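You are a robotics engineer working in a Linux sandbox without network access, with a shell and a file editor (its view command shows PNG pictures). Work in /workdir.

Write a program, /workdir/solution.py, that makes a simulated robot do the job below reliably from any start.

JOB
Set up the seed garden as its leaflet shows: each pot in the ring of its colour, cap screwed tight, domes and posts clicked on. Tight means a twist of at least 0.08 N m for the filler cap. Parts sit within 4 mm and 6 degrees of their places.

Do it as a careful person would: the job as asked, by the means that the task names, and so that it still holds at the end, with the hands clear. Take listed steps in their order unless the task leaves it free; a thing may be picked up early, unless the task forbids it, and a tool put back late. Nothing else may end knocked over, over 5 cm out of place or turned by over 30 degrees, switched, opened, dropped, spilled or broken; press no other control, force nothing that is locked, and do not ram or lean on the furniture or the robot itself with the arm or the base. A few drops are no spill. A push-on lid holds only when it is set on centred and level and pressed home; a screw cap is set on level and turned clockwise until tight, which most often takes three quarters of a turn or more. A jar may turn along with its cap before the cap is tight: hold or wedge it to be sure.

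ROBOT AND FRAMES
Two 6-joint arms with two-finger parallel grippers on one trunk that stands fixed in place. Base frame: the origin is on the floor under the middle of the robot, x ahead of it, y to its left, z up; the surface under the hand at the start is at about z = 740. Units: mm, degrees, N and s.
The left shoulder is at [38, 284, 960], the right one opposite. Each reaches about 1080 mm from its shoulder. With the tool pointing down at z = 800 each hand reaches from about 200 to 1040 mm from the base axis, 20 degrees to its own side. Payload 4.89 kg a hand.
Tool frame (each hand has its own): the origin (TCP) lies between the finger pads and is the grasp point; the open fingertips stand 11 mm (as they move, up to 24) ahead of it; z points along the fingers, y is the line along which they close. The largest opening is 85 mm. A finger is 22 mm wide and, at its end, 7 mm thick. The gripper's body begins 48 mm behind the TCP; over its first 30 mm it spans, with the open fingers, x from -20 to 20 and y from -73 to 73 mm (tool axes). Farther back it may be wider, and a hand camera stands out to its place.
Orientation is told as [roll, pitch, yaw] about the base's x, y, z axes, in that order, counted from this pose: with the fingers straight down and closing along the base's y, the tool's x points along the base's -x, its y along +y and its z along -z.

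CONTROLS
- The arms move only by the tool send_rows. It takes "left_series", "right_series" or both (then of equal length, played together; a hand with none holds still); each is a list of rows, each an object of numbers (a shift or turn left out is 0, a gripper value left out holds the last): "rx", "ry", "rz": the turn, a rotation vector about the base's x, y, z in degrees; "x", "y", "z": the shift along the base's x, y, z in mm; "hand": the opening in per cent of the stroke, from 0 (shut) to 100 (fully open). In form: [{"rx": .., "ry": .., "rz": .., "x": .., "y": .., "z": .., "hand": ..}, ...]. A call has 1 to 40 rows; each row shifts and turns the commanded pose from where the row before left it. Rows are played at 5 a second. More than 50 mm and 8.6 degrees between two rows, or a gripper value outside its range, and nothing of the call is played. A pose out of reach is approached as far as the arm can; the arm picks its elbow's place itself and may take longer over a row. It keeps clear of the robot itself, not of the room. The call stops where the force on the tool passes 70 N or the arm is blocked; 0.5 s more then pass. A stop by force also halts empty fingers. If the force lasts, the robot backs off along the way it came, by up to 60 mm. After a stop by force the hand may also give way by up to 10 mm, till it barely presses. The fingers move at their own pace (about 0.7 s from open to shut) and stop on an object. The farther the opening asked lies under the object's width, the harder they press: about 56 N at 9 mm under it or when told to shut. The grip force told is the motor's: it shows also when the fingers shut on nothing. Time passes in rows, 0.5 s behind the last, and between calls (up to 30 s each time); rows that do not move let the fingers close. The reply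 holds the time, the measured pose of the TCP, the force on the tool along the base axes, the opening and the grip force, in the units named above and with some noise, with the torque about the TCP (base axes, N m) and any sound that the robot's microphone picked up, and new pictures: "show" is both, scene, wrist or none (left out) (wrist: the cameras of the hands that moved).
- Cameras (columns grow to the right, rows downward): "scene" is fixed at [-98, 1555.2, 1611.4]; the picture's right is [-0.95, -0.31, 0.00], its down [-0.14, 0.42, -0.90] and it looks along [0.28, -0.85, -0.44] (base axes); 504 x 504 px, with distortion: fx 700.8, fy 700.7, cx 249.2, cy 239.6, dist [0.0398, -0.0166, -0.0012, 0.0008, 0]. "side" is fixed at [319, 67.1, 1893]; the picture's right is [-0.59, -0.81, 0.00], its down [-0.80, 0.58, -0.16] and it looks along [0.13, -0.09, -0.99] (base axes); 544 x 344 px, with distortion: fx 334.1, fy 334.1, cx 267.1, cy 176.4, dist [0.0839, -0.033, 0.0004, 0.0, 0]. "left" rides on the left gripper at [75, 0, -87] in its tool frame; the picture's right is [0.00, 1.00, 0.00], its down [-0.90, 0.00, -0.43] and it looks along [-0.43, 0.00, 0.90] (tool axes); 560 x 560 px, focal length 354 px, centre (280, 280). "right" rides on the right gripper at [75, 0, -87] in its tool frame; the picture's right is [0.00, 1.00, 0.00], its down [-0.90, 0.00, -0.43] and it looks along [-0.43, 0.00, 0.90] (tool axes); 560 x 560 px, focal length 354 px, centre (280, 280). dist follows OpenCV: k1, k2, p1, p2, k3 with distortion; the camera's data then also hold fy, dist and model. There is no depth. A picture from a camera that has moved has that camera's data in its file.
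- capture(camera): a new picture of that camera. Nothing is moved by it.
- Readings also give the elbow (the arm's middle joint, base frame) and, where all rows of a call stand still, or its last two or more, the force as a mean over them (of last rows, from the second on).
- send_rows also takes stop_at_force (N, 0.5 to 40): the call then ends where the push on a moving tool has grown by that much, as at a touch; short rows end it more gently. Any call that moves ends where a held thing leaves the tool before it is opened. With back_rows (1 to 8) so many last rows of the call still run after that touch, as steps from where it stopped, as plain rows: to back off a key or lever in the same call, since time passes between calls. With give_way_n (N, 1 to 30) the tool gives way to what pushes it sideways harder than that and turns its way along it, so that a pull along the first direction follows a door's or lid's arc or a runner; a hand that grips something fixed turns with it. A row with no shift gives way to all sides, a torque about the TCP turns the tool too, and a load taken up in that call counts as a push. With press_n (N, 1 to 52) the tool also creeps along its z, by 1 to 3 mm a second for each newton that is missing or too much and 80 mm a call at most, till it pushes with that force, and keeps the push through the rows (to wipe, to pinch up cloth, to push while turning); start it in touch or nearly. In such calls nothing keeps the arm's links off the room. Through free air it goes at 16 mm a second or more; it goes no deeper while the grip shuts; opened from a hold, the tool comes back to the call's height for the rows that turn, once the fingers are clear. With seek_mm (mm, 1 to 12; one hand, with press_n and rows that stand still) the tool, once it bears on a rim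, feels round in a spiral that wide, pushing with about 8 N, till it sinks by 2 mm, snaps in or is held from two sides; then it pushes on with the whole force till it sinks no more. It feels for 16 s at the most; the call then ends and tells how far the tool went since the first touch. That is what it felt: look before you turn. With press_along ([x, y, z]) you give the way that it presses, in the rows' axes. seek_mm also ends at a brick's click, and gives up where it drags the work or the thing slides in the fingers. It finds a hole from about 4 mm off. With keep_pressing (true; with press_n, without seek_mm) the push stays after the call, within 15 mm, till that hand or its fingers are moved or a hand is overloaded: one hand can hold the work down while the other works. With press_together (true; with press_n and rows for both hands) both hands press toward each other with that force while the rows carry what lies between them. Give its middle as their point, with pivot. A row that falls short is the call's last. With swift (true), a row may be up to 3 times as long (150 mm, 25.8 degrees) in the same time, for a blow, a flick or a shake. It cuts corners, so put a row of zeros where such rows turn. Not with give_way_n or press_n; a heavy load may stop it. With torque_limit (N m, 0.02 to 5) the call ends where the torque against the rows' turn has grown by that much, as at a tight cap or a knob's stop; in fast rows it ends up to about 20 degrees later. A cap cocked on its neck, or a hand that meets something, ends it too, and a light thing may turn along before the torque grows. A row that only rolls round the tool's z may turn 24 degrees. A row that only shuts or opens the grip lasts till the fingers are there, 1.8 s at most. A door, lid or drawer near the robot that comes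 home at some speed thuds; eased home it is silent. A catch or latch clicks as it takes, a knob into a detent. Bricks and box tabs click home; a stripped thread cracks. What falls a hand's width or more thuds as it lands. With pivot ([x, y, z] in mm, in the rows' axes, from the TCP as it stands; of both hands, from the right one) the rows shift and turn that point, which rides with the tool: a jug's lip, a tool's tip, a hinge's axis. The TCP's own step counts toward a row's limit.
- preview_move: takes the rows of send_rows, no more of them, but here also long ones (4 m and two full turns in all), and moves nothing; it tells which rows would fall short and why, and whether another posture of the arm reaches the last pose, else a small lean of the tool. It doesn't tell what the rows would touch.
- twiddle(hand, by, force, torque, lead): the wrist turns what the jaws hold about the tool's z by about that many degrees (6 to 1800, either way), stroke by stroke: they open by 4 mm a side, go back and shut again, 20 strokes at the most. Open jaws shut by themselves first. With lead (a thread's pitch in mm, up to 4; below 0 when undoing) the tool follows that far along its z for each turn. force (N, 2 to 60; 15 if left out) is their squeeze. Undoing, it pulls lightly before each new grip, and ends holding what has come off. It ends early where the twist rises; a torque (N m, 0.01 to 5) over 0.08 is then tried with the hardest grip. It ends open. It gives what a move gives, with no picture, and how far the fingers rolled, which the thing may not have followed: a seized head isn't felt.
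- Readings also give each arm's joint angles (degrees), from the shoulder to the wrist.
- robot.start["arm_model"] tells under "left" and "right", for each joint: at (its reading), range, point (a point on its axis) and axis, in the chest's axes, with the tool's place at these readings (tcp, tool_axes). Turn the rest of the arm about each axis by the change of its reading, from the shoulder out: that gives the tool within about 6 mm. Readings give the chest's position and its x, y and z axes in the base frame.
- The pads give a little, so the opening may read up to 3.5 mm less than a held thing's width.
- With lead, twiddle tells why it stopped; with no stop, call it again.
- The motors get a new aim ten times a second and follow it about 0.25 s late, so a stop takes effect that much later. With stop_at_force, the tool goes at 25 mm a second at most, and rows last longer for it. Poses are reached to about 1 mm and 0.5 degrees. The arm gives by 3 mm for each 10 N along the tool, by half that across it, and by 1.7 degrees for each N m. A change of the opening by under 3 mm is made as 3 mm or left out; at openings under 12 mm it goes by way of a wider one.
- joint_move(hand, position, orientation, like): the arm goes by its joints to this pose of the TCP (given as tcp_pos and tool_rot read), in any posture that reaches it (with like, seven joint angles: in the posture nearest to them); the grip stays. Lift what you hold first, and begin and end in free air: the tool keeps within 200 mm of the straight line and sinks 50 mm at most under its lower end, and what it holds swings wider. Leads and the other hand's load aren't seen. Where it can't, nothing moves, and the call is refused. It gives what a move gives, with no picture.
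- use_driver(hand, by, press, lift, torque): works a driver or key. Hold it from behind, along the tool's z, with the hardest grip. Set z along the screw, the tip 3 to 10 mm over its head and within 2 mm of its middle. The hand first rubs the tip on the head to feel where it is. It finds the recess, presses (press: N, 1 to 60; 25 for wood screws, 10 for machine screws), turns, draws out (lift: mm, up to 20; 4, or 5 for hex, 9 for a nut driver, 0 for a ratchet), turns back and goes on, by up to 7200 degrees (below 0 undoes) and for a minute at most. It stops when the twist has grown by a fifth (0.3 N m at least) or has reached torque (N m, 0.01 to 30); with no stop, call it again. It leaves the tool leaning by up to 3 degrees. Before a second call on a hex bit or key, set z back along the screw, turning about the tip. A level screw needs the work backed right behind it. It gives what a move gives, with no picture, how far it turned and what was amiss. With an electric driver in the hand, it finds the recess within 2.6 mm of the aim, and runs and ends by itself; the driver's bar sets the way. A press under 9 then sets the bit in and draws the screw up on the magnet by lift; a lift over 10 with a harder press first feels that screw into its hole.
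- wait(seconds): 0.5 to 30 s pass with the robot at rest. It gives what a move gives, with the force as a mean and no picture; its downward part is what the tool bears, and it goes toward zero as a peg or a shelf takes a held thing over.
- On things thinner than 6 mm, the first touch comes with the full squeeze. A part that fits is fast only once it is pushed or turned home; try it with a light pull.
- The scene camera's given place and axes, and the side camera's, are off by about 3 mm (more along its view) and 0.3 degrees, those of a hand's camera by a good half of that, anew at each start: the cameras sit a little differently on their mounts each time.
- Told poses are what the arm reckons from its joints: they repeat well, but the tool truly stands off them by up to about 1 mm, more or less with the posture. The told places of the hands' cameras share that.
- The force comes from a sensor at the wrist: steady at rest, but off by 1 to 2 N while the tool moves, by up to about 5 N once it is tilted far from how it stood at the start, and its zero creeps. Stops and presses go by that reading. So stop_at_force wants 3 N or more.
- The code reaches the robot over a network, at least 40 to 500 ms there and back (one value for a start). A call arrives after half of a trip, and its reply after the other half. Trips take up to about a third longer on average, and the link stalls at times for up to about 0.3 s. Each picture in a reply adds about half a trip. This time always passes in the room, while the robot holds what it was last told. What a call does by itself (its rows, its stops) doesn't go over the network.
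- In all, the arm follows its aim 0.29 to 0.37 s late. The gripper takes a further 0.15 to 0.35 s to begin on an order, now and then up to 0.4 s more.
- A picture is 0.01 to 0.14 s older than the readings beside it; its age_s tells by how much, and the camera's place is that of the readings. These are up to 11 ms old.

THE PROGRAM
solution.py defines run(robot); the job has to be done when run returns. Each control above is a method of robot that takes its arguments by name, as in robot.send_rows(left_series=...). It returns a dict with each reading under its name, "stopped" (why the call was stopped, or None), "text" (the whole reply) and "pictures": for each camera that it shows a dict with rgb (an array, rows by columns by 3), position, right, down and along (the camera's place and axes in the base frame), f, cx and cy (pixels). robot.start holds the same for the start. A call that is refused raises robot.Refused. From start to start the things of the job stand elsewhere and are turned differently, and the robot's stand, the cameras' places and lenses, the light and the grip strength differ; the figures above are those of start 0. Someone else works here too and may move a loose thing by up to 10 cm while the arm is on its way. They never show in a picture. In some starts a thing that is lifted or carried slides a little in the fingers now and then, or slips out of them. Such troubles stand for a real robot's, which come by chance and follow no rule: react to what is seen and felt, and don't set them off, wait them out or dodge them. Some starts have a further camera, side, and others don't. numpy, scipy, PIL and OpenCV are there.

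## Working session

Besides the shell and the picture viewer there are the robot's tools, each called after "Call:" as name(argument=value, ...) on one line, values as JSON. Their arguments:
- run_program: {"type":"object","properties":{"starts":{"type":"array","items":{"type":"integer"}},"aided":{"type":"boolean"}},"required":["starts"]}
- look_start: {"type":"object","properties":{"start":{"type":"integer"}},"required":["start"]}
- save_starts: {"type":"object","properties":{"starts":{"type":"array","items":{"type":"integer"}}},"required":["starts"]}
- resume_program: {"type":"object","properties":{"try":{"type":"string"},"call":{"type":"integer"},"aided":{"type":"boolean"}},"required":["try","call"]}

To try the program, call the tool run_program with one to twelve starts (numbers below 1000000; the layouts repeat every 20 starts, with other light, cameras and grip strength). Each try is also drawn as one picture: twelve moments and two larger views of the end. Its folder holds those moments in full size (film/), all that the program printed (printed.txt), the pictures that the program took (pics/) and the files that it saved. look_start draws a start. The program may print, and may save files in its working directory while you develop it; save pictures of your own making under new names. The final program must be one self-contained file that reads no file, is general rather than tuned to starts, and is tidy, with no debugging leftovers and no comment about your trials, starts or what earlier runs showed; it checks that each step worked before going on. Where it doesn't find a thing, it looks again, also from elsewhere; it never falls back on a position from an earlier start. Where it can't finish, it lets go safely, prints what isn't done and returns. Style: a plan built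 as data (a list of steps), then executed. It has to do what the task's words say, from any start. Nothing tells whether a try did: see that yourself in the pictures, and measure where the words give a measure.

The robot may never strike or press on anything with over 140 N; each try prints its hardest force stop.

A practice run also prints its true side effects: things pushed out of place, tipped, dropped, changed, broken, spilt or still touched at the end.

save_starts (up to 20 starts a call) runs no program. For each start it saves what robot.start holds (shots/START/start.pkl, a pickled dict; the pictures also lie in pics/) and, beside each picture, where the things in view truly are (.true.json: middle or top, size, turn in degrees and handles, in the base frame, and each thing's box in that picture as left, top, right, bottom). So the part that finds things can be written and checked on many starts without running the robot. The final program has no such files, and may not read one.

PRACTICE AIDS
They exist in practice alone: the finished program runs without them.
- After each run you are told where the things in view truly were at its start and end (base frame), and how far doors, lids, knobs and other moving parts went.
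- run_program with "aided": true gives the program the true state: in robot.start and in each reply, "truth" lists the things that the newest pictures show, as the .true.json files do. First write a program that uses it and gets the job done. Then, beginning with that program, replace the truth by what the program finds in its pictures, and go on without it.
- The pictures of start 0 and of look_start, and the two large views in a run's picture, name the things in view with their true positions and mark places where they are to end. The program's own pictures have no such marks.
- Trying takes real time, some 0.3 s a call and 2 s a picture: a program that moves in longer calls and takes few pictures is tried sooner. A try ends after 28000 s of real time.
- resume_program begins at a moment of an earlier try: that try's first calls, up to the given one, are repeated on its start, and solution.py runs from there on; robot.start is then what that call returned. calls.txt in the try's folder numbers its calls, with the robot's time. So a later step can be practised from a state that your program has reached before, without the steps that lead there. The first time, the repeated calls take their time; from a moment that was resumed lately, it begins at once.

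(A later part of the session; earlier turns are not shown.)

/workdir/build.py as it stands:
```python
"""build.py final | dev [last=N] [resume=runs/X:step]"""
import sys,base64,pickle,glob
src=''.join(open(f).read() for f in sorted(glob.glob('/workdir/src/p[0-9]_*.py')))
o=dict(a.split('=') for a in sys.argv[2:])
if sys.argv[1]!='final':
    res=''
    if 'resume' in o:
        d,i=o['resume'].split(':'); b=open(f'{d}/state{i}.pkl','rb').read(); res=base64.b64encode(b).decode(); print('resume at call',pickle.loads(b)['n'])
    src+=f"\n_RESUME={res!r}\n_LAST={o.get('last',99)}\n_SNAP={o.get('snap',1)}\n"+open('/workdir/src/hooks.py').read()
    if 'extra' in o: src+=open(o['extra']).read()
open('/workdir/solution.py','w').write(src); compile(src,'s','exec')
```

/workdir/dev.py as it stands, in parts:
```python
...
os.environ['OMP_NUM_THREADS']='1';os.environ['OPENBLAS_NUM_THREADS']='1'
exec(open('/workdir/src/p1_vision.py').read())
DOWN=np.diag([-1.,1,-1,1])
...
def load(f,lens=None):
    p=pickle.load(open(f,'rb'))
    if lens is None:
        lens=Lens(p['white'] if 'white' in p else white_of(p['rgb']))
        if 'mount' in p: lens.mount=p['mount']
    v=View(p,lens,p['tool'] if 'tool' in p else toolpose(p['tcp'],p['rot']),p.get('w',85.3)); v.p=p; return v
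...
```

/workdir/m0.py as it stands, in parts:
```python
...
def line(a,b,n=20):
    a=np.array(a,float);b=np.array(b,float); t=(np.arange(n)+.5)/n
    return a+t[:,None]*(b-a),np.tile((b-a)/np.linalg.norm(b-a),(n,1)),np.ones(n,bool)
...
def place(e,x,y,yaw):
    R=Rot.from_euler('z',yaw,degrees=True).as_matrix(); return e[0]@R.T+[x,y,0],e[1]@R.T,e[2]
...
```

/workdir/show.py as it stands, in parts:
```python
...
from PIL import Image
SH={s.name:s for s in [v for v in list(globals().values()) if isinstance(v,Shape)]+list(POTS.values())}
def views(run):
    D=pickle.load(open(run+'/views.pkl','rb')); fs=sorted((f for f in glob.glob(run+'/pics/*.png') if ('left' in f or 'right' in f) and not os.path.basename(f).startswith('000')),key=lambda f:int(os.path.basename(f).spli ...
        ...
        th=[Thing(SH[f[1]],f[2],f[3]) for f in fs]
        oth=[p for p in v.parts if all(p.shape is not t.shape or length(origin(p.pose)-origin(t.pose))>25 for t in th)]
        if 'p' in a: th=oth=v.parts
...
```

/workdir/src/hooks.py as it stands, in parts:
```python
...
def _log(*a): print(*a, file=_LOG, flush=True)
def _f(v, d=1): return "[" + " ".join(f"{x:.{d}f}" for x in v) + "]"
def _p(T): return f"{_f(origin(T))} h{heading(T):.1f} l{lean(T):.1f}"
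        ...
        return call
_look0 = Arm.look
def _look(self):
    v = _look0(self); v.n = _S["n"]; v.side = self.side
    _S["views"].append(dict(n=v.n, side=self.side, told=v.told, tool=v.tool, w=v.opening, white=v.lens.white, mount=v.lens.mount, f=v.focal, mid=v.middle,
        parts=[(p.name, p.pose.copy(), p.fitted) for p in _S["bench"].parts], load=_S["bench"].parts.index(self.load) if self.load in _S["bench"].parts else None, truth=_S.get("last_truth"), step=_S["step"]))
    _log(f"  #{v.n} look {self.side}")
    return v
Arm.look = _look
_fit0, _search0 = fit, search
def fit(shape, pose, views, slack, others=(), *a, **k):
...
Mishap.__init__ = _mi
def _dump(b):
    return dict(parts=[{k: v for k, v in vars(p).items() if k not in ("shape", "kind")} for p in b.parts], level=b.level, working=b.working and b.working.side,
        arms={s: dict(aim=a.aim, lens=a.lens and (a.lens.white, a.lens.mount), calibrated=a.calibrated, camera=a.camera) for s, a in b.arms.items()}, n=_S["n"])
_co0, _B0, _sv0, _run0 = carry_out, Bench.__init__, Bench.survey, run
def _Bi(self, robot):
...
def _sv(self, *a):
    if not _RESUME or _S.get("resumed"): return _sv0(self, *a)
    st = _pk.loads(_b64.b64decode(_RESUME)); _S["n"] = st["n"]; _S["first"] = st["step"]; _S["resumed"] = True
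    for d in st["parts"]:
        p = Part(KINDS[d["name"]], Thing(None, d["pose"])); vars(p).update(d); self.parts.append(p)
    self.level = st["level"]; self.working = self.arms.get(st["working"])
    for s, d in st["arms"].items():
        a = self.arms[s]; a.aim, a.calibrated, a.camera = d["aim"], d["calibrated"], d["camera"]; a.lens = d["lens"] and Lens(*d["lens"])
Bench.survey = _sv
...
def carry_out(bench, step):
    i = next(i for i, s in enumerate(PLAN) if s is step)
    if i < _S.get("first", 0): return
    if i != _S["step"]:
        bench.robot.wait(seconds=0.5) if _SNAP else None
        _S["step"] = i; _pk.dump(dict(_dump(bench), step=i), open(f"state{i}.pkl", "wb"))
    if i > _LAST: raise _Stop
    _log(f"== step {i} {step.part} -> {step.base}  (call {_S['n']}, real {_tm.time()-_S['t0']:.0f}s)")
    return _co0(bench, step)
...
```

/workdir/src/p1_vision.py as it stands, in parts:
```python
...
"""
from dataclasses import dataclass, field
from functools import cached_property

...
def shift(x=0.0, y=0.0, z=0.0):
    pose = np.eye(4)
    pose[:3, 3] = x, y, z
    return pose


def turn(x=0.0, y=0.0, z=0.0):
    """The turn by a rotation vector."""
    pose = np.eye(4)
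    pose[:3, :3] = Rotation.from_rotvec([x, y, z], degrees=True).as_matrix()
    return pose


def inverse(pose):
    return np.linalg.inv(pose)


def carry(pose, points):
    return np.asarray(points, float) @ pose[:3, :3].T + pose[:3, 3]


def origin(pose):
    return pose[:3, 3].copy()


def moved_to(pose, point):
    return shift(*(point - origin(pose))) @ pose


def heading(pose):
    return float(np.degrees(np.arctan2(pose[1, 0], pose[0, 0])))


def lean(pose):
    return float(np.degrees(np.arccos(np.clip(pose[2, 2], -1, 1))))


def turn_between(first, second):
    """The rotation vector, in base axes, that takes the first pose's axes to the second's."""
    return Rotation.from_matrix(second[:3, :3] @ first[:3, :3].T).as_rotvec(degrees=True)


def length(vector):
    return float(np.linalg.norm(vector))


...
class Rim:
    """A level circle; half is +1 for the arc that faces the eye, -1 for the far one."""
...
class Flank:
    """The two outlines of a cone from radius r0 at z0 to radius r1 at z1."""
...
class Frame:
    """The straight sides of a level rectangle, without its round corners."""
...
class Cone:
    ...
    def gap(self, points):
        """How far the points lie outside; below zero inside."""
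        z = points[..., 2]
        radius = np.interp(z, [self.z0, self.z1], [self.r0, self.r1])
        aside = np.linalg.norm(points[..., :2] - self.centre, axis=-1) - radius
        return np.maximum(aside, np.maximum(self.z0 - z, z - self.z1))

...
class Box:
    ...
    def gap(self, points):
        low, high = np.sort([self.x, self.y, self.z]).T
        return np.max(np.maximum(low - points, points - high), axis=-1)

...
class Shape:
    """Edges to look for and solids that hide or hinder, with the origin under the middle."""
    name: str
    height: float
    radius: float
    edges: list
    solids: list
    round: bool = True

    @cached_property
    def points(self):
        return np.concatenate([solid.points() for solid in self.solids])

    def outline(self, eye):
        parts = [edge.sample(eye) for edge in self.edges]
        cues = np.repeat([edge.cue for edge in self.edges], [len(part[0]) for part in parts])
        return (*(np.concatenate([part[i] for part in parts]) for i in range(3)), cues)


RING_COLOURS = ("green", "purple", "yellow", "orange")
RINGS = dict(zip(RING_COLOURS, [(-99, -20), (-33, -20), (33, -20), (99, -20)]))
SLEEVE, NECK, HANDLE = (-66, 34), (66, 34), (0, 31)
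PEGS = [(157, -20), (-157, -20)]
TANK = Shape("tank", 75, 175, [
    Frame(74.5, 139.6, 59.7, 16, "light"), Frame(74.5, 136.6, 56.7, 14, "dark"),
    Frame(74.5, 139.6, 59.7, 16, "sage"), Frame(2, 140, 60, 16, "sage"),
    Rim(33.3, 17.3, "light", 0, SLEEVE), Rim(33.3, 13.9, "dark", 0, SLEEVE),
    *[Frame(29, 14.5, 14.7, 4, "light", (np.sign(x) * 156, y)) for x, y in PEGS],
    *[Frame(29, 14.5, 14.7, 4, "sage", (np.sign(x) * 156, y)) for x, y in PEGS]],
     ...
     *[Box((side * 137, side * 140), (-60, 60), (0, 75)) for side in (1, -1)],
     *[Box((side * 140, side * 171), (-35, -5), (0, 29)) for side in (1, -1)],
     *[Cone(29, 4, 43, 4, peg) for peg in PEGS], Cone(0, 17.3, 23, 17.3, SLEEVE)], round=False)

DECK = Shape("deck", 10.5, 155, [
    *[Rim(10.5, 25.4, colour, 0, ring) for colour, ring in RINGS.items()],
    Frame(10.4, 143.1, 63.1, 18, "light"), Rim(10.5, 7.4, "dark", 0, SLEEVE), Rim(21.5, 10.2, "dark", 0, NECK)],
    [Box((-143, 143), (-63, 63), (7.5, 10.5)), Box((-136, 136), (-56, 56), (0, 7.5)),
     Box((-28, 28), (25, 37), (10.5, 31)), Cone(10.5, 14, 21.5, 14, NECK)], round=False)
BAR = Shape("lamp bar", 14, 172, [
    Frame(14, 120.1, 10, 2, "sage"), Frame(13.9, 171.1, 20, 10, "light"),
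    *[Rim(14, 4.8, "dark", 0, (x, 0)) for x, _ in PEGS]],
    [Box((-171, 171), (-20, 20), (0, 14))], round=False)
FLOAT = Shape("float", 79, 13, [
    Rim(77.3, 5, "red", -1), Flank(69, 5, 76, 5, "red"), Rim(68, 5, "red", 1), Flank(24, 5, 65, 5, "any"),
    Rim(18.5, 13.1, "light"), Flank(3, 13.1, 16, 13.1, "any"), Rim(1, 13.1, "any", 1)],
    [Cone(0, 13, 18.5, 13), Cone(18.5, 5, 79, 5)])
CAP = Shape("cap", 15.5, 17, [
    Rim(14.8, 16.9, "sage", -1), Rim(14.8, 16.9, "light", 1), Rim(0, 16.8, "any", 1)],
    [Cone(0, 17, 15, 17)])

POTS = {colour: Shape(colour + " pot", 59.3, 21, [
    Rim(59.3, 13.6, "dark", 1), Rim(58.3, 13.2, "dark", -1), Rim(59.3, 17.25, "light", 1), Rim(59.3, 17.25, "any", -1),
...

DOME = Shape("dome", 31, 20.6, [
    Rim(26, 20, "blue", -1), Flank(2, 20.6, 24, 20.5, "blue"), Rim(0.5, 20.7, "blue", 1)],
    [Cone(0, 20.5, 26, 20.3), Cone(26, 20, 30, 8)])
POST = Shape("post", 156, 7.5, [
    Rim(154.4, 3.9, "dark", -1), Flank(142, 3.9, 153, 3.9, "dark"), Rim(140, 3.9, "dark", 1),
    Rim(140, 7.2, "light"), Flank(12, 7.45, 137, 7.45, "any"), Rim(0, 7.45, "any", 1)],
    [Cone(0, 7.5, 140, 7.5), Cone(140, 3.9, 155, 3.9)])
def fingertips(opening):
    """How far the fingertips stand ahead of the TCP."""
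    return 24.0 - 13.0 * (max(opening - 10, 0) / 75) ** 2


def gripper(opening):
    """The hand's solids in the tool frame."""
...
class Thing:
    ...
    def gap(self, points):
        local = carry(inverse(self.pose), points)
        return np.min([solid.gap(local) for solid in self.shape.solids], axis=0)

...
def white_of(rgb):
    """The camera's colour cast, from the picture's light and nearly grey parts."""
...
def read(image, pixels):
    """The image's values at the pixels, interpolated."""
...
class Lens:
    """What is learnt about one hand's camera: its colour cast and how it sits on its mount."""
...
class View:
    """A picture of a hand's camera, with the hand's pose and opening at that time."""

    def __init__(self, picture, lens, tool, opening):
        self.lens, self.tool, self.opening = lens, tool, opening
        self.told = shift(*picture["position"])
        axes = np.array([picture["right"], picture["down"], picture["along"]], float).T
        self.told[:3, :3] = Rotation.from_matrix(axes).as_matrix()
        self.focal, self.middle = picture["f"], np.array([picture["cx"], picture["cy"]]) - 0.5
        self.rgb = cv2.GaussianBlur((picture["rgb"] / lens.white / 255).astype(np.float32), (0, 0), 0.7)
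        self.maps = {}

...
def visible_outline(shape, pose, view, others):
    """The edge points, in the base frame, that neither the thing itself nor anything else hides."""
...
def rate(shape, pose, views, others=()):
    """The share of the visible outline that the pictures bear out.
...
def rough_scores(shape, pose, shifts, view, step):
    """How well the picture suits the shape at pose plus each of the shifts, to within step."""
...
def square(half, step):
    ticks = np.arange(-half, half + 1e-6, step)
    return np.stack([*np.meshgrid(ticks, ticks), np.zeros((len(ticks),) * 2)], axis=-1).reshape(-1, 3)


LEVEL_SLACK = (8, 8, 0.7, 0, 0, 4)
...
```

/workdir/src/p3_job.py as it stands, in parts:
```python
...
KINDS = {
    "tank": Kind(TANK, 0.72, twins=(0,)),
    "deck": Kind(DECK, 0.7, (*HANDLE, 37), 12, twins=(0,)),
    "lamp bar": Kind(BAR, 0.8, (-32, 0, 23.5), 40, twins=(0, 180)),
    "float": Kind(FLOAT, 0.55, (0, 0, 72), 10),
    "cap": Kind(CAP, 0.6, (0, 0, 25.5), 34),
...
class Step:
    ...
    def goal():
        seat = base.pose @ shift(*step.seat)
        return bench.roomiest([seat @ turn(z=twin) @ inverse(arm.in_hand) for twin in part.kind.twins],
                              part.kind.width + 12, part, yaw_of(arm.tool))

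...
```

View /workdir/v/a.png

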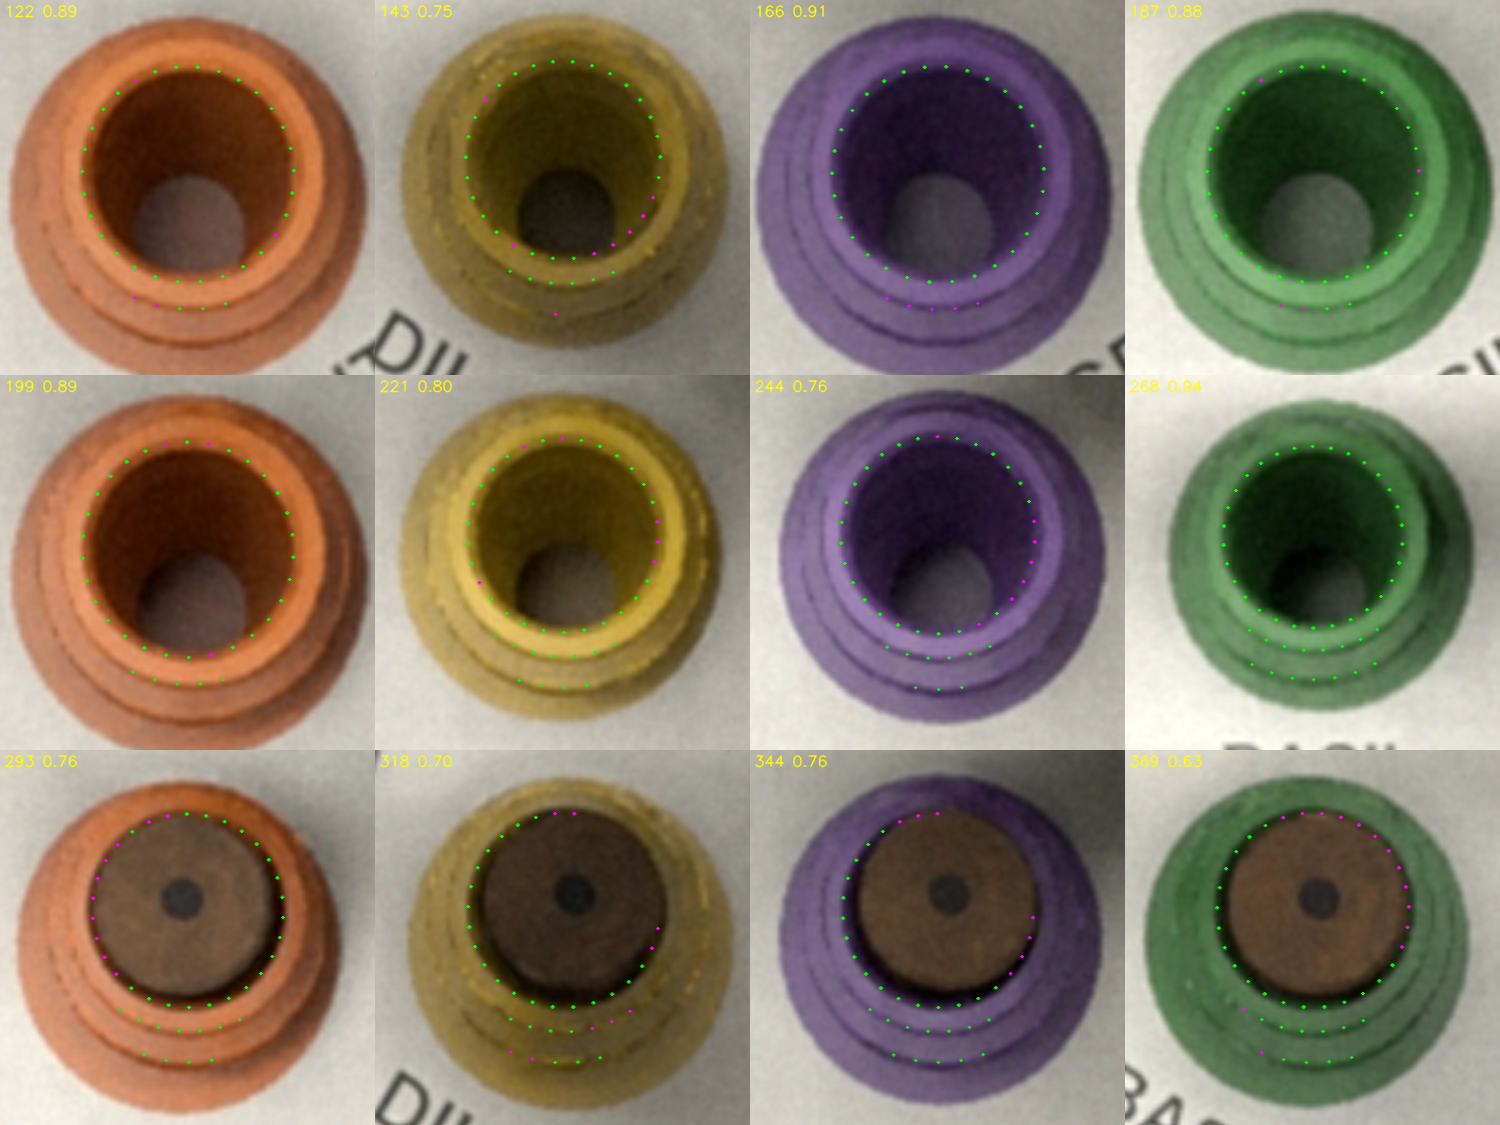

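```bash
cd /workdir && python3 - <<'E'
s=open('src/p1_vision.py').read()
s=s.replace("from dataclasses import dataclass, field\n","from dataclasses import dataclass, field, replace\n")
a=s.index('POTS = {'); b=s.index('DOME = Shape')
s=s[:a]+'''SEATED_POT = Shape("pot", 59.3, 21, [
    *2 * [Rim(58.7, 13.9, "dark")], Rim(59.3, 17.2, "light", 1), Rim(53.3, 20.7, "light", 1)],
    [Cone(0, 12.2, 41, 16), Cone(41, 20.8, 53.3, 20.8), Cone(53.3, 17.2, 59.3, 17.2)])
POTS = {colour: replace(SEATED_POT, name=colour + " pot", edges=[
    Rim(58.3, 13.3, "dark"), Rim(59.3, 17.2, "light", 1), Rim(53.3, 20.7, "light", 1), Rim(59.3, 17.2, colour, -1),
    Rim(53.3, 20.8, colour, -1), Flank(42, 20.8, 52, 20.8, colour)]) for colour in RING_COLOURS}
BARE_POTS = {colour: replace(pot, edges=[*pot.edges, Flank(3, 12.5, 40, 15.9, colour), Rim(0.3, 12.1, colour, 1)])
             for colour, pot in POTS.items()}

SPONGE = Shape("sponge", 65.5, 12.5, [
    Rim(65.2, 12.4, "brown", -1), Rim(65.2, 12.4, "light", 1), Rim(65.4, 2.8, "dark"), Flank(26, 10, 63, 12.3, "brown")],
    [Cone(0, 8.4, 65.2, 12.4)])
BARE_SPONGE = replace(SPONGE, edges=[*SPONGE.edges, Flank(3, 8.6, 24, 9.9, "brown"), Rim(0.5, 8.1, "brown", 1)])
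HELD_SPONGE = replace(SPONGE, flat=0.86, edges=[
    Rim(65.2, 12.4, "dark", -1), Flank(3, 8.6, 52, 11.6, "any"), Rim(0.5, 8.1, "any", 1)])

'''+s[b:]
s=s.replace('''    round: bool = True

''','''    round: bool = True
    flat: float = 1.0    # the share of its width along y that a grip leaves it

''')
s=s.replace('''        return (*(np.concatenate([part[i] for part in parts]) for i in range(3)), cues)''','''        return (*(np.concatenate([part[i] for part in parts]) * [1, self.flat, 1] for i in range(3)), cues)''')
s=s.replace('''        local = carry(inverse(self.pose), points)
        return np.min(''','''        local = carry(inverse(self.pose), points) / [1, self.shape.flat, 1]
        return np.min(''')
s=s.replace('''     *[Box((side * 140, side * 171), (-35, -5), (0, 29)) for side in (1, -1)],
     *[Cone(29, 4, 43, 4, peg) for peg in PEGS], Cone(0, 17.3, 23, 17.3, SLEEVE)], round=False)
''','''     Cone(0, 17.3, 22, 17.3, SLEEVE)], round=False)

LUG = Shape("lug", 43, 21, [
    Frame(29.3, 14.7, 14.7, 4, "sage"), Frame(29.3, 14.7, 14.7, 4, "light"),
    *2 * [Rim(42.3, 3.7, "any"), Rim(29.5, 4, "any", 1)]],
    [Box((-14.7, 14.7), (-14.7, 14.7), (0, 29)), Cone(29, 3.7, 42, 3.7)])

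RACK = Shape("rack", 22, 42, [], [Box((-19, 19), (-38, 38), (0, 22))])
''')
s=s.replace("(np.sign(x) * 156, y)","(np.sign(x) * 156.5, y)")
s=s.replace('''    def __init__(self, picture, lens, tool, opening):
        self.lens, self.tool, self.opening = lens, tool, opening
        self.told = shift(*picture["position"])
''','''    def __init__(self, picture, lens, tool, opening, bias=0):
        self.lens, self.tool, self.opening = lens, tool, opening
        self.told = shift(*np.add(picture["position"], bias))
''')
open('src/p1_vision.py','w').write(s)
E
cat > src/p2_arm.py <<'E'


# ---------------------------------------------------------------------------- arms

DOWN = turn(y=180)
STILL = [{"x": 0.0}]
STROKE = 85.3
YAW_LIMIT = 136


class Mishap(Exception):
    """Something went otherwise than planned, so that the step has to be taken up afresh."""


def pointing(yaw, pitch=0.0):
    return turn(z=yaw) @ turn(y=pitch) @ DOWN


def yaw_of(tool):
    """The tool's turn about the vertical, apart from its lean."""
    *_, z, w = Rotation.from_matrix((tool @ DOWN)[:3, :3]).as_quat()
    return float((np.degrees(2 * np.arctan2(z, w)) + 180) % 360 - 180)


def above(pose, height):
    return shift(z=height) @ pose


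def at_height(pose, z):
    return above(pose, z - pose[2, 3])


def jaws(opening):
    return {} if opening is None else {"hand": float(np.clip(100 * opening / STROKE, 0, 100))}


class Arm:
    """One arm: its readings, the pose that it was last told, its camera and what it holds."""

    def __init__(self, robot, side):
        self.robot, self.side = robot, side
        self.lens, self.calibrated = None, False
        self.bias = np.zeros(3)               # makes its places agree with the other arm's
        self.load, self.in_hand = None, None  # the part in the fingers and its pose in the tool frame
        self.sounds = []
        self.note(robot.start)
        self.aim = self.tool
        self.camera = carry(inverse(self.tool), robot.start["pictures"][side]["position"])

    def note(self, reply):
        side = self.side
        attitude = Rotation.from_euler("xyz", reply[f"{side}_tool_rot"], degrees=True).as_rotvec(degrees=True)
        self.tool = shift(*(reply[f"{side}_tcp_pos"] + self.bias)) @ turn(*attitude) @ DOWN
        self.opening, self.grip_force = reply[f"{side}_grip_width"], reply[f"{side}_grasp_force"]
        self.sounds += [line for line in reply["text"].splitlines() if line.startswith("heard")]
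        if self.load:
            self.load.pose = self.tool @ self.in_hand
        return reply

    def grips(self, part):
        return self.grip_force > 1.2 and abs(self.opening - part.kind.width + 2) < 5

    def play(self, rows, **options):
        """Plays the rows; tells why they were stopped, or None."""
        for first in range(0, len(rows), 40):
            reply = self.note(self.robot.send_rows(**{f"{self.side}_series": rows[first:first + 40]}, **options))
            if reply["stopped"] or "press_n" in options:
                self.aim = self.tool
            if self.load and not self.grips(self.load):
                part, self.load = self.load, None
                part.lost = True
                raise Mishap(f"the {part.name} slipped out of the fingers")
            if reply["stopped"]:
                return reply["stopped"]
        return None

    def rows_to(self, goal, pace):
        """Rows of pace mm at most that lead straight to the goal, turning the way that the wrist allows."""
        swing = yaw_of(goal) - yaw_of(self.aim)
        if abs(swing) > 150:
            halfway = moved_to(turn(z=swing / 2) @ self.aim, (origin(self.aim) + origin(goal)) / 2)
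            return self.rows_to(halfway, pace) + self.rows_to(goal, pace)
        way, spin = origin(goal) - origin(self.aim), turn_between(self.aim, goal)
        count = int(max(length(way) / pace, length(spin) / 8)) + 1
        self.aim = goal
        return count * [dict(zip(("x", "y", "z", "rx", "ry", "rz"), (np.r_[way, spin] / count).tolist()))]

    def move(self, *goals, pace=45, opening=None, within=3.0):
        """Goes through free air by way of the goals; the jaws take the opening after the first of them."""
        for _ in range(3):
            legs = [self.rows_to(goal, min(pace, 30) if self.load else pace) + 2 * STILL for goal in goals]
            legs[0][-1] = STILL[0] | jaws(opening)
            stopped = self.play(sum(legs, []))
            if stopped and "left the tool" not in stopped:
                raise Mishap(f"the {self.side} arm was {stopped}")
            if stopped:
                continue
            way, spin = origin(self.tool) - origin(self.aim), turn_between(self.aim, self.tool)
            miss = max(length(way), 1.5 * length(spin))
            share = 1 if miss > 1.3 else 0.4   # small misses are mostly the motors' steps
            self.aim = moved_to(turn(*share * spin) @ self.aim, origin(self.aim) + share * way)
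            if miss < within:
                return
            goals = goals[-1:]
        if length(origin(self.tool) - origin(goals[-1])) > 3:
            raise Mishap(f"the {self.side} arm fell short of its goal")

    def feel(self, *goals, force=5, pace=2):
        """Goes slowly by way of the goals till it touches something; tells how much of the way is left."""
        self.play([row for goal in goals for row in self.rows_to(goal, pace) + STILL], stop_at_force=force)
        return length(origin(goals[-1]) - origin(self.tool))

    def press(self, force, **options):
        """Pushes down with that force for a moment."""
        self.play(7 * STILL, press_n=force, press_along=[0, 0, -1], **options)

    def set_opening(self, opening):
        self.play([jaws(opening)] + STILL)

    def look(self):
        picture = self.robot.capture(camera=self.side)["pictures"][self.side]
        self.lens = self.lens or Lens(white_of(picture["rgb"]))
        return View(picture, self.lens, self.tool, self.opening, self.bias)

    def viewpoint(self, target, distance, yaw=0.0, pitch=0.0, aside=0.0):
        """The pose from which the camera has the target at that distance, in the clear part of its picture."""
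        attitude = pointing(yaw, pitch)
        return moved_to(attitude, target - carry(attitude, self.camera + [-0.18 * distance, aside, distance]))
E
cat > src/p3_bench.py <<'E'


# ---------------------------------------------------------------------------- the kit

@dataclass(eq=False)
class Kind:
    """How parts of one shape are told and held."""
    shape: Shape
    sure: float                 # the least score at which a find is believed
    grip: tuple = (0, 0, 0)     # the TCP in the part's frame
    width: float = 0            # between the pads
    squeeze: float = 12         # how far under that width the jaws are driven
    twins: tuple = tuple(range(0, 360, 15))   # the turns that leave the part as it was
    aside: float = 0            # how far to the side the camera has to look to see past it
    held: Shape = None          # how it looks in the fingers and in its seat, where that differs
    seated: Shape = None
    racked: bool = False


KIT = {
    "tank": Kind(TANK, 0.72, twins=(0,)),
    "deck": Kind(DECK, 0.65, (*HANDLE, 37), 12, twins=(0,), aside=-170),
    "lamp bar": Kind(BAR, 0.8, (-34, 0, 24.5), 40, twins=(0, 180), aside=65),
    "float": Kind(FLOAT, 0.55, (0, 0, 72), 10),
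    "cap": Kind(CAP, 0.6, (0, 0, 26), 34),
    **{f"post {number}": Kind(POST, 0.52, (0, 0, 110), 15) for number in (1, 2)},
    **{f"sponge {number}": Kind(SPONGE, 0.5, (0, 0, 73), 24.8, 4.5, held=HELD_SPONGE, racked=True)
       for number in (1, 2, 3, 4)},
    **{f"dome {number}": Kind(DOME, 0.42, (0, 0, 26.5), 41.2, 4.5) for number in (1, 2, 3, 4)},
    **{f"{colour} pot": Kind(POTS[colour], 0.5, (0, 0, 66.5), 41.4, 5, held=BARE_POTS[colour], seated=SEATED_POT,
                             racked=True) for colour in RING_COLOURS}}


class Part(Thing):
    def __init__(self, name, kind, pose, fitted=False):
        super().__init__(kind.shape, pose)
        self.name, self.kind = name, kind
        self.fitted = fitted    # it belongs to the garden and goes where that goes
        self.lost = False       # it has fallen and not been seen since
        self.home = pose        # where it was last picked up


# ---------------------------------------------------------------------------- the workbench

MAT_HEIGHT = 750


class Bench:
    """The two arms, and what is known of the things on the table."""

    def __init__(self, robot):
        self.robot = robot
        self.arms = {side: Arm(robot, side) for side in ("left", "right")}
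        self.working = None
        self.parts, self.racks, self.level = {}, [], MAT_HEIGHT

    def others(self, *parts):
        return [part for part in self.parts.values() if part not in parts and not part.lost] + self.racks

    @property
    def garden(self):
        """The part by which the place of all that is built together is best seen."""
        return self.parts["deck" if self.parts["deck"].fitted else "tank"]

    # ---- getting about

    def take_arm(self, place):
        """The arm on the side of that place, with the other one out of its way."""
        border = self.parts["tank"].pose[1, 3] - 110 if self.parts else -200
        arm = self.arms["left" if place[1] > border else "right"]
        if arm is not self.working:
            self.park(self.arms["right" if arm.side == "left" else "left"])
            self.working = arm
        return arm

    def park(self, arm):
        self.travel(arm, moved_to(pointing(0), [400, 520 if arm.side == "left" else -520, self.level + 330]))

    def safe_height(self, arm, start, goal):
        """The TCP's height at which hand and load pass over all that stands near the way."""
        way = np.linspace(origin(start), origin(goal), 20)[:, :2]
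        hang, reach = 25, 130
        if arm.load:
            offsets = arm.load.points - origin(arm.tool)
            hang, reach = max(hang, -offsets[:, 2].min()), max(reach, 40 + np.hypot(*offsets[:, :2].T).max())
        tops = [other.points[:, 2].max() for other in self.others(arm.load)
                if np.hypot(*(way - origin(other.pose)[:2]).T).min() < reach + other.shape.radius]
        if len(self.parts) < len(KIT):
            tops.append(self.level + POST.height)
        return max(tops + [self.level + 60]) + hang + 18

    def travel(self, arm, goal, **options):
        """Up, across and down."""
        start = arm.aim
        height = max(self.safe_height(arm, start, goal), min(start[2, 3], goal[2, 3]))
        arm.move(*[at_height(pose, height) for pose in (start, goal) if pose[2, 3] < height - 1], goal, **options)

    def look_at(self, arm, target, distance, yaw=0.0, pitch=0.0, aside=0.0):
        """A picture of the target, from farther off if things stand in the way."""
        pose = arm.viewpoint(target, distance, yaw, pitch, aside)
        while pose[2, 3] < self.safe_height(arm, pose, pose):
            distance += 5
            pose = arm.viewpoint(target, distance, yaw, pitch, aside)
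        self.travel(arm, pose)
        return arm.look()

    def roomiest(self, tools, opening, part, yaw):
        """Of these poses of the hand the one with most room, and among those with enough the nearest to yaw."""
        points = np.concatenate([other.points for other in self.others(part)])

        def merit(tool):
            local = carry(inverse(tool), points)
            local = local[(np.hypot(*local[:, :2].T) < 125) & (local[:, 2] < fingertips(opening) - 1)]
            room = min(solid.gap(local).min(initial=14) for solid in gripper(opening))
            return room - 0.01 * abs(yaw_of(tool) - yaw) - 100 * (abs(yaw_of(tool)) > YAW_LIMIT)

        return max(tools, key=merit)

    # ---- finding

    def survey(self):
        """Finds the tank, and round about it the rest of the kit."""
        for x, y, pitch in [(520, 100, 8), (700, 100, -5), (520, -150, 8), (520, 350, 8), (350, 100, 8)]:
            target = np.array([x, y, self.level])
            if not self.parts:
                self.collect(["tank"], self.look_at(self.take_arm(target), target, 460, 0, pitch), target, 250)
        if not self.parts:
            raise Mishap("the tank is nowhere to be seen")
        tank = self.parts["tank"]
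        self.level = tank.pose[2, 3]
        for x, y in [(-55, 270), (-55, 0), (-55, -300), (-160, 300), (20, 330), (-55, 450), (-55, 150),
                     (-190, 0), (-55, -150), (-160, -300), (20, -300), (-55, -450)]:
            missing = [name for name in KIT if name not in self.parts]
            if missing:
                target = origin(tank.pose) + [x, y, 0]
                self.collect(missing, self.look_at(self.take_arm(target), target, 410, 0, 8), target, 170)
        for number, peg in enumerate(PEGS, 1):
            name = f"lug {number}"
            self.parts[name] = Part(name, Kind(LUG, 0.4), tank.pose @ shift(*peg), fitted=True)
        for part in self.parts.values():
            if part.kind.racked:
                self.racks.append(Thing(RACK, moved_to(tank.pose, origin(part.pose))))

    def collect(self, names, view, centre, half):
        """Notes which of these parts the picture shows."""
        finds = {}
        for name in names:
            kind = KIT[name]
            if kind.shape.name not in finds:
                finds[kind.shape.name] = self.candidates(kind, view, centre, half, self.others())
            if finds[kind.shape.name]:
                self.parts[name] = Part(name, kind, finds[kind.shape.name].pop(0).pose, fitted=name == "tank")

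    def candidates(self, kind, view, centre, half, others):
        """The believable finds of a kind that stand clear of other things, the best first."""
        turns = (0,) if kind.shape.round else np.arange(0, 360 / len(kind.twins), 5)
        finds = []
        for found in search(kind.shape, view, centre, half, others, turns=turns, most=8):
            core = carry(found.pose, [0, 0, 0.8 * kind.shape.height])
            if found.score >= kind.sure and all(other.gap(core) > 4 for other in others + finds):
                finds.append(found)
        return finds

    def calibrate(self, arm):
        """Learns how the camera sits on the hand, from the deck seen from several sides."""
        deck = self.parts["deck"]
        middle, others = carry(deck.pose, [0, -10, 10]), self.others(deck)
        views = [self.look_at(arm, middle, distance, yaw, pitch) for distance, yaw, pitch in
                 [(200, 90, 0), (320, 90, -18), (260, 0, 18), (300, -90, -20), (200, -90, 0)]]
        start = fit(DECK, deck.pose, views[-1:], LEVEL_SLACK, others, reaches=(10, 8, 6, 4))
        found = fit(DECK, start.pose, views, (8, 8, 8, 0.5, 0.5, 3), others,
                    reaches=(10, 8, 6, 4, 3, 2, 2), mount_slack=(3, 3, 3, 0.5, 0.5, 0.5))
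        if min(rate(DECK, found.pose, [view], others) for view in views) < deck.kind.sure:
            arm.lens.mount = np.eye(4)
            self.hunt(arm, deck, views[-1])
            raise Mishap("the pictures of the deck don't agree")
        change = origin(found.pose) - origin(deck.pose)
        if any(other.calibrated for other in self.arms.values()):
            arm.bias = np.array([0, 0, -change[2]])
            arm.tool, arm.aim = above(arm.tool, -change[2]), above(arm.aim, -change[2])
        else:
            self.level = found.pose[2, 3]
            for thing in self.others():
                thing.pose = at_height(thing.pose, self.level)
        self.settle(deck, shift(*origin(found.pose)[:2], deck.pose[2, 3]) @ turn(z=heading(found.pose)))
        arm.calibrated = True

    def settle(self, part, pose):
        """Notes the part's pose; with the garden goes all that is fitted to it."""
        if part is self.garden:
            change = pose @ inverse(part.pose)
            for other in self.parts.values():
                if other.fitted and other is not part:
                    other.pose = change @ other.pose
        part.pose, part.lost = pose, False

    def measure(self, part, views, pose, rise=0.0):
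        """The best fit of the part within a few millimetres of that pose, and within rise of its height."""
        others, slack = self.others(part), (3, 3, rise, 0, 0, 0 if part.shape.round else 2)
        shifts = square(4, 1)
        likeliest = shifts[rough_scores(part.shape, pose, shifts, views[0], 1).argmax()]
        return max((fit(part.shape, guess, views, slack, others, reaches=(5, 4, 3, 2, 2))
                    for guess in (pose, shift(*likeliest) @ pose)), key=lambda found: found.score)

    def follow(self, part, views, sure=None):
        """Measures the part at its known place; tells whether it is there."""
        found = self.measure(part, views, part.pose)
        there = min(rate(part.shape, found.pose, [view], self.others(part)) for view in views) >= (sure or part.kind.sure)
        if there:
            self.settle(part, found.pose)
        return there

    def hunt(self, arm, part, view=None):
        """Looks for a part that isn't where it was: in this picture, then from further places."""
        last = origin(part.pose)
        for offset in [None] * bool(view) + [(0, 0), (-110, 0), (0, 140), (0, -140), (70, 0)]:
            if offset:
                view = self.look_at(arm, last + [*offset, 0], 340, 0, 5)
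            for height in [last[2]] if part.fitted else (self.level, self.level - 10):
                centre = np.array([*last[:2], height])
                for found in self.candidates(part.kind, view, centre, 160, self.others(part))[:1]:
                    self.settle(part, at_height(found.pose, height))
                    return
        raise Mishap(f"the {part.name} is nowhere to be seen")

    def check_neighbours(self, arm, part, view):
        """Makes sure that the loose parts round about still stand where they were seen."""
        for other in list(self.parts.values()):
            if other is part or other.fitted or other.lost or length(origin(other.pose) - origin(part.pose)) > 170:
                continue
            in_sight = len(visible_outline(other.shape, other.pose, view, self.others(other))[0])
            whole = len(other.shape.outline(carry(inverse(other.pose), origin(view.pose)))[0])
            if in_sight > 0.7 * whole and self.measure(other, [view], other.pose).score < 0.55 * other.kind.sure:
                self.hunt(arm, other, view)
                raise Mishap(f"the {other.name} has been moved")

    # ---- handling

    def take_hold(self, arm, part):
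        """Looks at the part from afar and from near by, and closes the fingers on it."""
        kind = part.kind
        opening = kind.width + 20

        def grasp(yaw):
            tools = [part.pose @ turn(z=twin) @ shift(*kind.grip) @ DOWN for twin in kind.twins]
            return self.roomiest(tools, opening, part, yaw)

        tool, views = grasp(0), []
        for height in (max(self.safe_height(arm, tool, tool), tool[2, 3] + 120), part.points[:, 2].max() + 42):
            if views:
                arm.move(at_height(tool, height))
            else:
                self.travel(arm, at_height(tool, height), opening=opening)
            views.append(arm.look())
            if not self.follow(part, views, 0.8 * kind.sure):
                self.hunt(arm, part, views[-1])
                raise Mishap(f"the {part.name} has been moved")
            if len(views) == 1:
                self.check_neighbours(arm, part, views[0])
                tool = grasp(yaw_of(tool))
                if abs(yaw_of(tool) - yaw_of(arm.tool)) > 10:
                    arm.move(at_height(tool, height))
        tool = grasp(yaw_of(tool)) if not part.shape.round else moved_to(tool, carry(part.pose, kind.grip))
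        left = arm.feel(at_height(tool, height - 6), tool, force=6, pace=5)
        if left > 3:
            raise Mishap(f"the fingers met something on their way to the {part.name}")
        arm.set_opening(kind.width - kind.squeeze)
        if not arm.grips(part):
            raise Mishap(f"the fingers did not close on the {part.name}")
        if part.shape.round:
            part.pose = shift(*origin(part.pose)) @ turn(z=yaw_of(arm.tool))
        part.home, part.shape = part.pose, kind.held or kind.shape
        arm.load, arm.in_hand = part, inverse(arm.tool) @ part.pose

    def measure_load(self, arm, view):
        """Measures how the load sits in the fingers, where it may have slid or swung."""
        part, tool = arm.load, arm.tool
        shifts = np.array([(x, 0, z) for x in range(-8, 9) for z in range(-4, 25)]) @ tool[:3, :3].T
        seeds = []
        for swing in range(-24, 25, 3):
            pose = tool @ shift(z=12) @ turn(y=swing) @ shift(z=-12) @ arm.in_hand
            scores = rough_scores(part.shape, pose, shifts, view, 1)
            seeds.append((scores.max() - 0.002 * abs(swing), shift(*shifts[scores.argmax()]) @ pose))
        slack = (2, 1.5, 1.5, 0.3, 1, 0 if part.shape.round else 0.5)
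        found, *slid = (fit(part.shape, pose, [view], slack, frame=tool @ shift(z=12), reaches=(5, 4, 3, 2, 2))
                        for pose in [part.pose] + [pose for _, pose in sorted(seeds, key=lambda seed: -seed[0])[:3]])
        best = max(slid, key=lambda thing: thing.score)
        found = best if best.score > found.score + 0.12 else found
        if found.score < 0.3:
            raise Mishap(f"the {part.name} cannot be made out in the fingers")
        arm.in_hand, part.pose = inverse(tool) @ found.pose, found.pose

    def release(self, arm, rise=None):
        """Opens the fingers and lifts them clear of the part."""
        part, arm.load = arm.load, None
        part.shape = part.kind.shape
        arm.set_opening(part.kind.width + 11)
        arm.move(at_height(arm.aim, part.points[:, 2].max() + 36), pace=20)
E
rm src/p3_job.py
cat > src/p4_job.py <<'E'


# ---------------------------------------------------------------------------- ways of joining

def lower(arm, step, goal, play=2.5):
    """Lowers the load by feel; it has to get within play of the goal."""
    arm.move(above(goal, step.depth + 4), pace=20, within=0.8)
    if arm.feel(above(goal, -2)) > play + 2:
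        arm.press(10, give_way_n=2)
        if arm.feel(above(arm.tool, 1), above(arm.tool, goal[2, 3] - 2 - arm.tool[2, 3])) > play + 2:
            arm.move(above(arm.tool, 20), pace=10)
            raise Mishap(f"the {step.part} would not go in")


def set_in(bench, arm, step, goal):
    lower(arm, step, goal)
    bench.release(arm)


def drop_in(bench, arm, step, goal):
    """For a part that sinks deeper than the fingers can follow."""
    rim = bench.parts[step.onto[0]].points[:, 2].max()
    short = max(rim + fingertips(arm.opening) + 2 - goal[2, 3], 0)
    arm.move(above(goal, step.depth + 4), pace=20, within=1)
    if arm.feel(above(goal, short), pace=4) > 4:
        arm.move(above(goal, step.depth + 20), pace=20)
        raise Mishap(f"the {step.part} would not go in")
    bench.release(arm)


def push_till_snap(arm):
    for force in (15, 27, 39, 50):
        if not any("snap" in sound or "click" in sound for sound in arm.sounds):
            arm.press(force)
    return any("snap" in sound or "click" in sound for sound in arm.sounds)


def push_on(bench, arm, step, goal):
    """Pushes the part home in the grip; should it slide there, the palm takes over."""
    arm.sounds.clear()
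    lower(arm, step, goal, play=5)
    snapped = push_till_snap(arm)
    bench.release(arm)
    if not snapped:
        raise Mishap(f"the {step.part} did not click")


def tap_on(bench, arm, step, goal):
    """Sets a thin part on, and presses it home from above with the shut fingers."""
    part = arm.load
    arm.sounds.clear()
    lower(arm, step, goal, play=4)
    bench.release(arm)
    top = moved_to(pointing(yaw_of(arm.tool)), carry(part.pose, [0, 0, part.shape.height]) + [0, 0, fingertips(0)])
    arm.set_opening(0)
    arm.feel(above(top, 8), above(top, -6))
    snapped = push_till_snap(arm)
    arm.move(above(top, 15), pace=20, opening=part.kind.width + 11)
    if not snapped:
        raise Mishap(f"the {step.part} did not click")


def screw_on(bench, arm, step, goal):
    """Sets the cap on its neck and turns it clockwise till the twist tells that it is tight."""
    lower(arm, step, goal, play=step.depth + 2)
    part, arm.load = arm.load, None
    for _ in range(2):
        reply = arm.note(bench.robot.twiddle(hand=arm.side, by=900, force=20, torque=0.15, lead=3))
        if "torque asked" in reply["text"]:
            break
    arm.aim = arm.tool
    part.pose = goal @ arm.in_hand
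    arm.move(above(arm.aim, 30), pace=20)
    if "torque asked" not in reply["text"]:
        raise Mishap(f"the {step.part} did not come tight")


# ---------------------------------------------------------------------------- the plan

@dataclass(eq=False)
class Step:
    part: str
    onto: tuple      # the one or two parts that take it
    seat: tuple      # its origin in their frame
    depth: float     # how far it goes in
    join: callable


POT_ORDER = list(enumerate(("orange", "yellow", "purple", "green"), 1))
PLAN = [
    Step("float", ("tank",), (*SLEEVE, 22.3), 12, set_in),
    Step("deck", ("tank",), (0, 0, 68.2), 34, set_in),
    Step("cap", ("deck",), (*NECK, 11.8), 10, screw_on),
    *[Step(f"{colour} pot", ("deck",), (*RINGS[colour], -30.5), 41, set_in) for _, colour in POT_ORDER],
    *[Step(f"sponge {number}", (f"{colour} pot",), (0, 0, 3), 57, drop_in) for number, colour in POT_ORDER],
    *[Step(f"dome {number}", (f"{colour} pot",), (0, 0, 53.5), 15, tap_on) for number, colour in POT_ORDER],
    *[Step(f"post {number}", (f"lug {number}",), (0, 0, 29.5), 14, push_on) for number in (1, 2)],
    Step("lamp bar", ("post 1", "post 2"), (0, 0, 140), 16, set_in)]


def seat_of(bench, step):
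    first, last = (bench.parts[step.onto[index]].pose for index in (0, -1))
    if len(step.onto) == 2:
        way = origin(first) - origin(last)
        first = shift(*origin(last) + way / 2) @ turn(z=np.degrees(np.arctan2(way[1], way[0])))
    return first @ shift(*step.seat)


def placing(bench, arm, step):
    """The hand's pose at which its load is in the seat."""
    seat, part = seat_of(bench, step), arm.load
    tools = [seat @ turn(z=twin) @ inverse(arm.in_hand) for twin in part.kind.twins]
    return bench.roomiest(tools, part.kind.width + 11, part, yaw_of(arm.tool))


def bring(bench, arm, step):
    """Measures seat and load, and holds the one just over the other; gives the hand's pose for the seat."""
    yaw, aside, garden = yaw_of(placing(bench, arm, step)), arm.load.kind.aside, bench.garden
    for base in (bench.parts[name] for name in step.onto):
        target = carry(base.pose, [*step.seat[:2], base.shape.height])
        view = bench.look_at(arm, target, max(190, 1.9 * abs(aside)), yaw, aside=aside)
        garden_seen = bench.follow(garden, [view], 0.5)
        if not (garden_seen if base is garden else bench.follow(base, [view], 0.4)):
            bench.hunt(arm, garden, view)
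            raise Mishap(f"the {base.name} is not where it was")
    bench.measure_load(arm, view)
    bench.travel(arm, above(placing(bench, arm, step), step.depth + 22))
    bench.measure_load(arm, arm.look())
    return placing(bench, arm, step)


def verify(bench, arm, step):
    """Measures the part in its seat, from near by and from above."""
    part = bench.parts[step.part]
    part.shape, seat = part.kind.seated or part.kind.shape, seat_of(bench, step)
    if len(part.kind.twins) == 2 and length(turn_between(seat, part.pose)) > 90:
        seat = seat @ turn(z=180)
    part.pose, near = seat, arm.look()
    far = bench.look_at(arm, carry(seat, [0, 0, part.shape.height]), 190 if part.shape.round else 330, yaw_of(arm.tool))
    found = bench.measure(part, [far, near], seat, rise=3)
    miss = origin(found.pose) - origin(seat)
    if found.score < 0.8 * part.kind.sure or length(miss) > 3.2 or length(turn_between(seat, found.pose)) > 2:
        raise Mishap(f"the {part.name} does not sit in its place")
    part.pose, part.fitted = at_height(bench.measure(part, [far], seat).pose, seat[2, 3]), True


def carry_out(bench, step):
    part = bench.parts[step.part]
    arm = bench.working if bench.working.load else bench.take_arm(origin(part.pose))
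    if not arm.load:
        part.shape = part.kind.shape
        if not arm.calibrated:
            bench.calibrate(arm)
        if part.lost:
            bench.hunt(arm, part)
        bench.take_hold(arm, part)
    step.join(bench, arm, step, bring(bench, arm, step))
    verify(bench, arm, step)


def run(robot):
    bench = Bench(robot)
    bench.survey()
    for step in PLAN:
        for attempt in range(5):
            try:
                carry_out(bench, step)
                break
            except Mishap as mishap:
                print(f"{step.part}: {mishap}")
                arm = bench.working
                if not arm.load:
                    arm.move(above(arm.tool, 40), pace=20)
        else:
            break
    for arm in bench.arms.values():
        bench.park(arm)
E
python3 - <<'E'
s=open('/workdir/src/hooks.py').read()
s=s.replace('''parts=[(p.name, p.pose.copy(), p.fitted) for p in _S["bench"].parts], load=_S["bench"].parts.index(self.load) if self.load in _S["bench"].parts else None,''','''parts=[(_sn(p.shape), p.pose.copy(), getattr(p, "name", "")) for p in _S["bench"].others()], load=self.load and self.load.name,''')
s=s.replace('''_look0 = Arm.look''','''_SH = {**{k: v for k, v in list(globals().items()) if isinstance(v, Shape)}, **{f"{k}[{c}]": s for k, v in list(globals().items()) if isinstance(v, dict) for c, s in v.items() if isinstance(s, Shape)}}
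def _sn(shape): return next(k for k, v in _SH.items() if v is shape)
_look0 = Arm.look''')
a=s.index('_fit0, _search0'); b=s.index('_M0 =')
s=s[:a]+'''_fit0, _search0, _me0, _ml0 = fit, search, Bench.measure, Bench.measure_load
def _rec(tag, t, pose, views, frame=None, more=""):
    ns = [v.n for v in views]; d = origin(t.pose) - origin(pose)
    if frame is not None: d = d @ frame[:3, :3]
    _log(f"     {tag} {ns} {t.score:.2f} {_p(t.pose)} d{_f(d)} {more}"); _S["fits"].append((ns, _sn(t.shape), t.pose, t.score, views[0].lens.mount))
def _deep(fn, *a, **k):
    _S["depth"] += 1
    try: return fn(*a, **k)
    finally: _S["depth"] -= 1
def fit(shape, pose, views, slack, others=(), *a, **k):
    t = _fit0(shape, pose, views, slack, others, *a, **k); m = views[0].lens.mount
    if not _S["depth"]: _rec("fit " + shape.name, t, pose, views, more="mount " + _f(origin(m),2) + _f(turn_between(np.eye(4), m),2) if k.get("mount_slack") else "")
    return t
def _me(self, part, views, pose, *a, **k):
    import sys
    t = _deep(_me0, self, part, views, pose, *a, **k); who = sys._getframe(1).f_code.co_name
    if who != "check_neighbours" or t.score < part.kind.sure: _rec(f"{who} {part.name}", t, pose, views)
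    return t
def _ml(self, arm, view):
    part, before = arm.load, arm.load.pose
    try: _deep(_ml0, self, arm, view)
    finally:
        t = Thing(part.shape, part.pose, rate(part.shape, part.pose, [view])); G = arm.in_hand @ DOWN
        _rec("load " + part.name, t, before, [view], arm.tool, f"in hand {_f(origin(G))} {_f(turn_between(np.eye(4), G))}")
Bench.measure, Bench.measure_load = _me, _ml
def search(shape, view, centre, *a, **k):
    t0 = _tm.time(); f = _deep(_search0, shape, view, centre, *a, **k)
    if f and f[0].score > 0.45 or _S["step"] >= 0: _log(f"     search {shape.name} #{view.n} z{centre[2]:.0f} {_tm.time()-t0:.1f}s " + "; ".join(f"{t.score:.2f} {_f(origin(t.pose),0)}" for t in f[:5 if _S["step"] < 0 else 2]))
    for t in f[:4]:
        if t.score > 0.4: _S["fits"].append(([view.n], _sn(shape), t.pose, t.score, view.lens.mount))
    return f
'''+s[b:]
a=s.index('def _dump'); b=s.index('_co0, _B0')
s=s[:a]+'''def _dump(b):
    return dict(parts=[{**vars(p), "shape": _sn(p.shape), "kind": None} for p in b.parts.values()], racks=[r.pose for r in b.racks], level=b.level, working=b.working and b.working.side,
        arms={s: dict(aim=a.aim, bias=a.bias, lens=a.lens and (a.lens.white, a.lens.mount), calibrated=a.calibrated, camera=a.camera) for s, a in b.arms.items()}, n=_S["n"])
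'''+s[b:]
s=s.replace('''        p = Part(KINDS[d["name"]], Thing(None, d["pose"])); vars(p).update(d); self.parts.append(p)
''','''        p = Part(d["name"], KIT.get(d["name"]) or Kind(LUG, 0.4), d["pose"]); vars(p).update({**d, "kind": p.kind, "shape": _SH[d["shape"]]}); self.parts[p.name] = p
    self.racks = [Thing(RACK, p) for p in st["racks"]]
''').replace('''a.lens = d["lens"] and Lens(*d["lens"])''','''a.lens = d["lens"] and Lens(*d["lens"]); a.bias = d["bias"]; a.tool = shift(*a.bias) @ a.tool''').replace("{step.base}","{step.onto[0]}")
open('/workdir/src/hooks.py','w').write(s)
s=open('/workdir/show.py').read()
s=s.replace("+list(POTS.values())}","+list(POTS.values())}\nSH.update({**{k: v for k, v in list(globals().items()) if isinstance(v, Shape)}, **{f'{k}[{c}]': s for k, v in list(globals().items()) if isinstance(v, dict) and k!='SH' for c, s in v.items() if isinstance(s, Shape)}})")
s=s.replace("if all(p.shape is not t.shape or","if all(p.shape.solids is not t.shape.solids or")
open('/workdir/show.py','w').write(s)
E
python3 build.py dev
```

```text
(no output)
```

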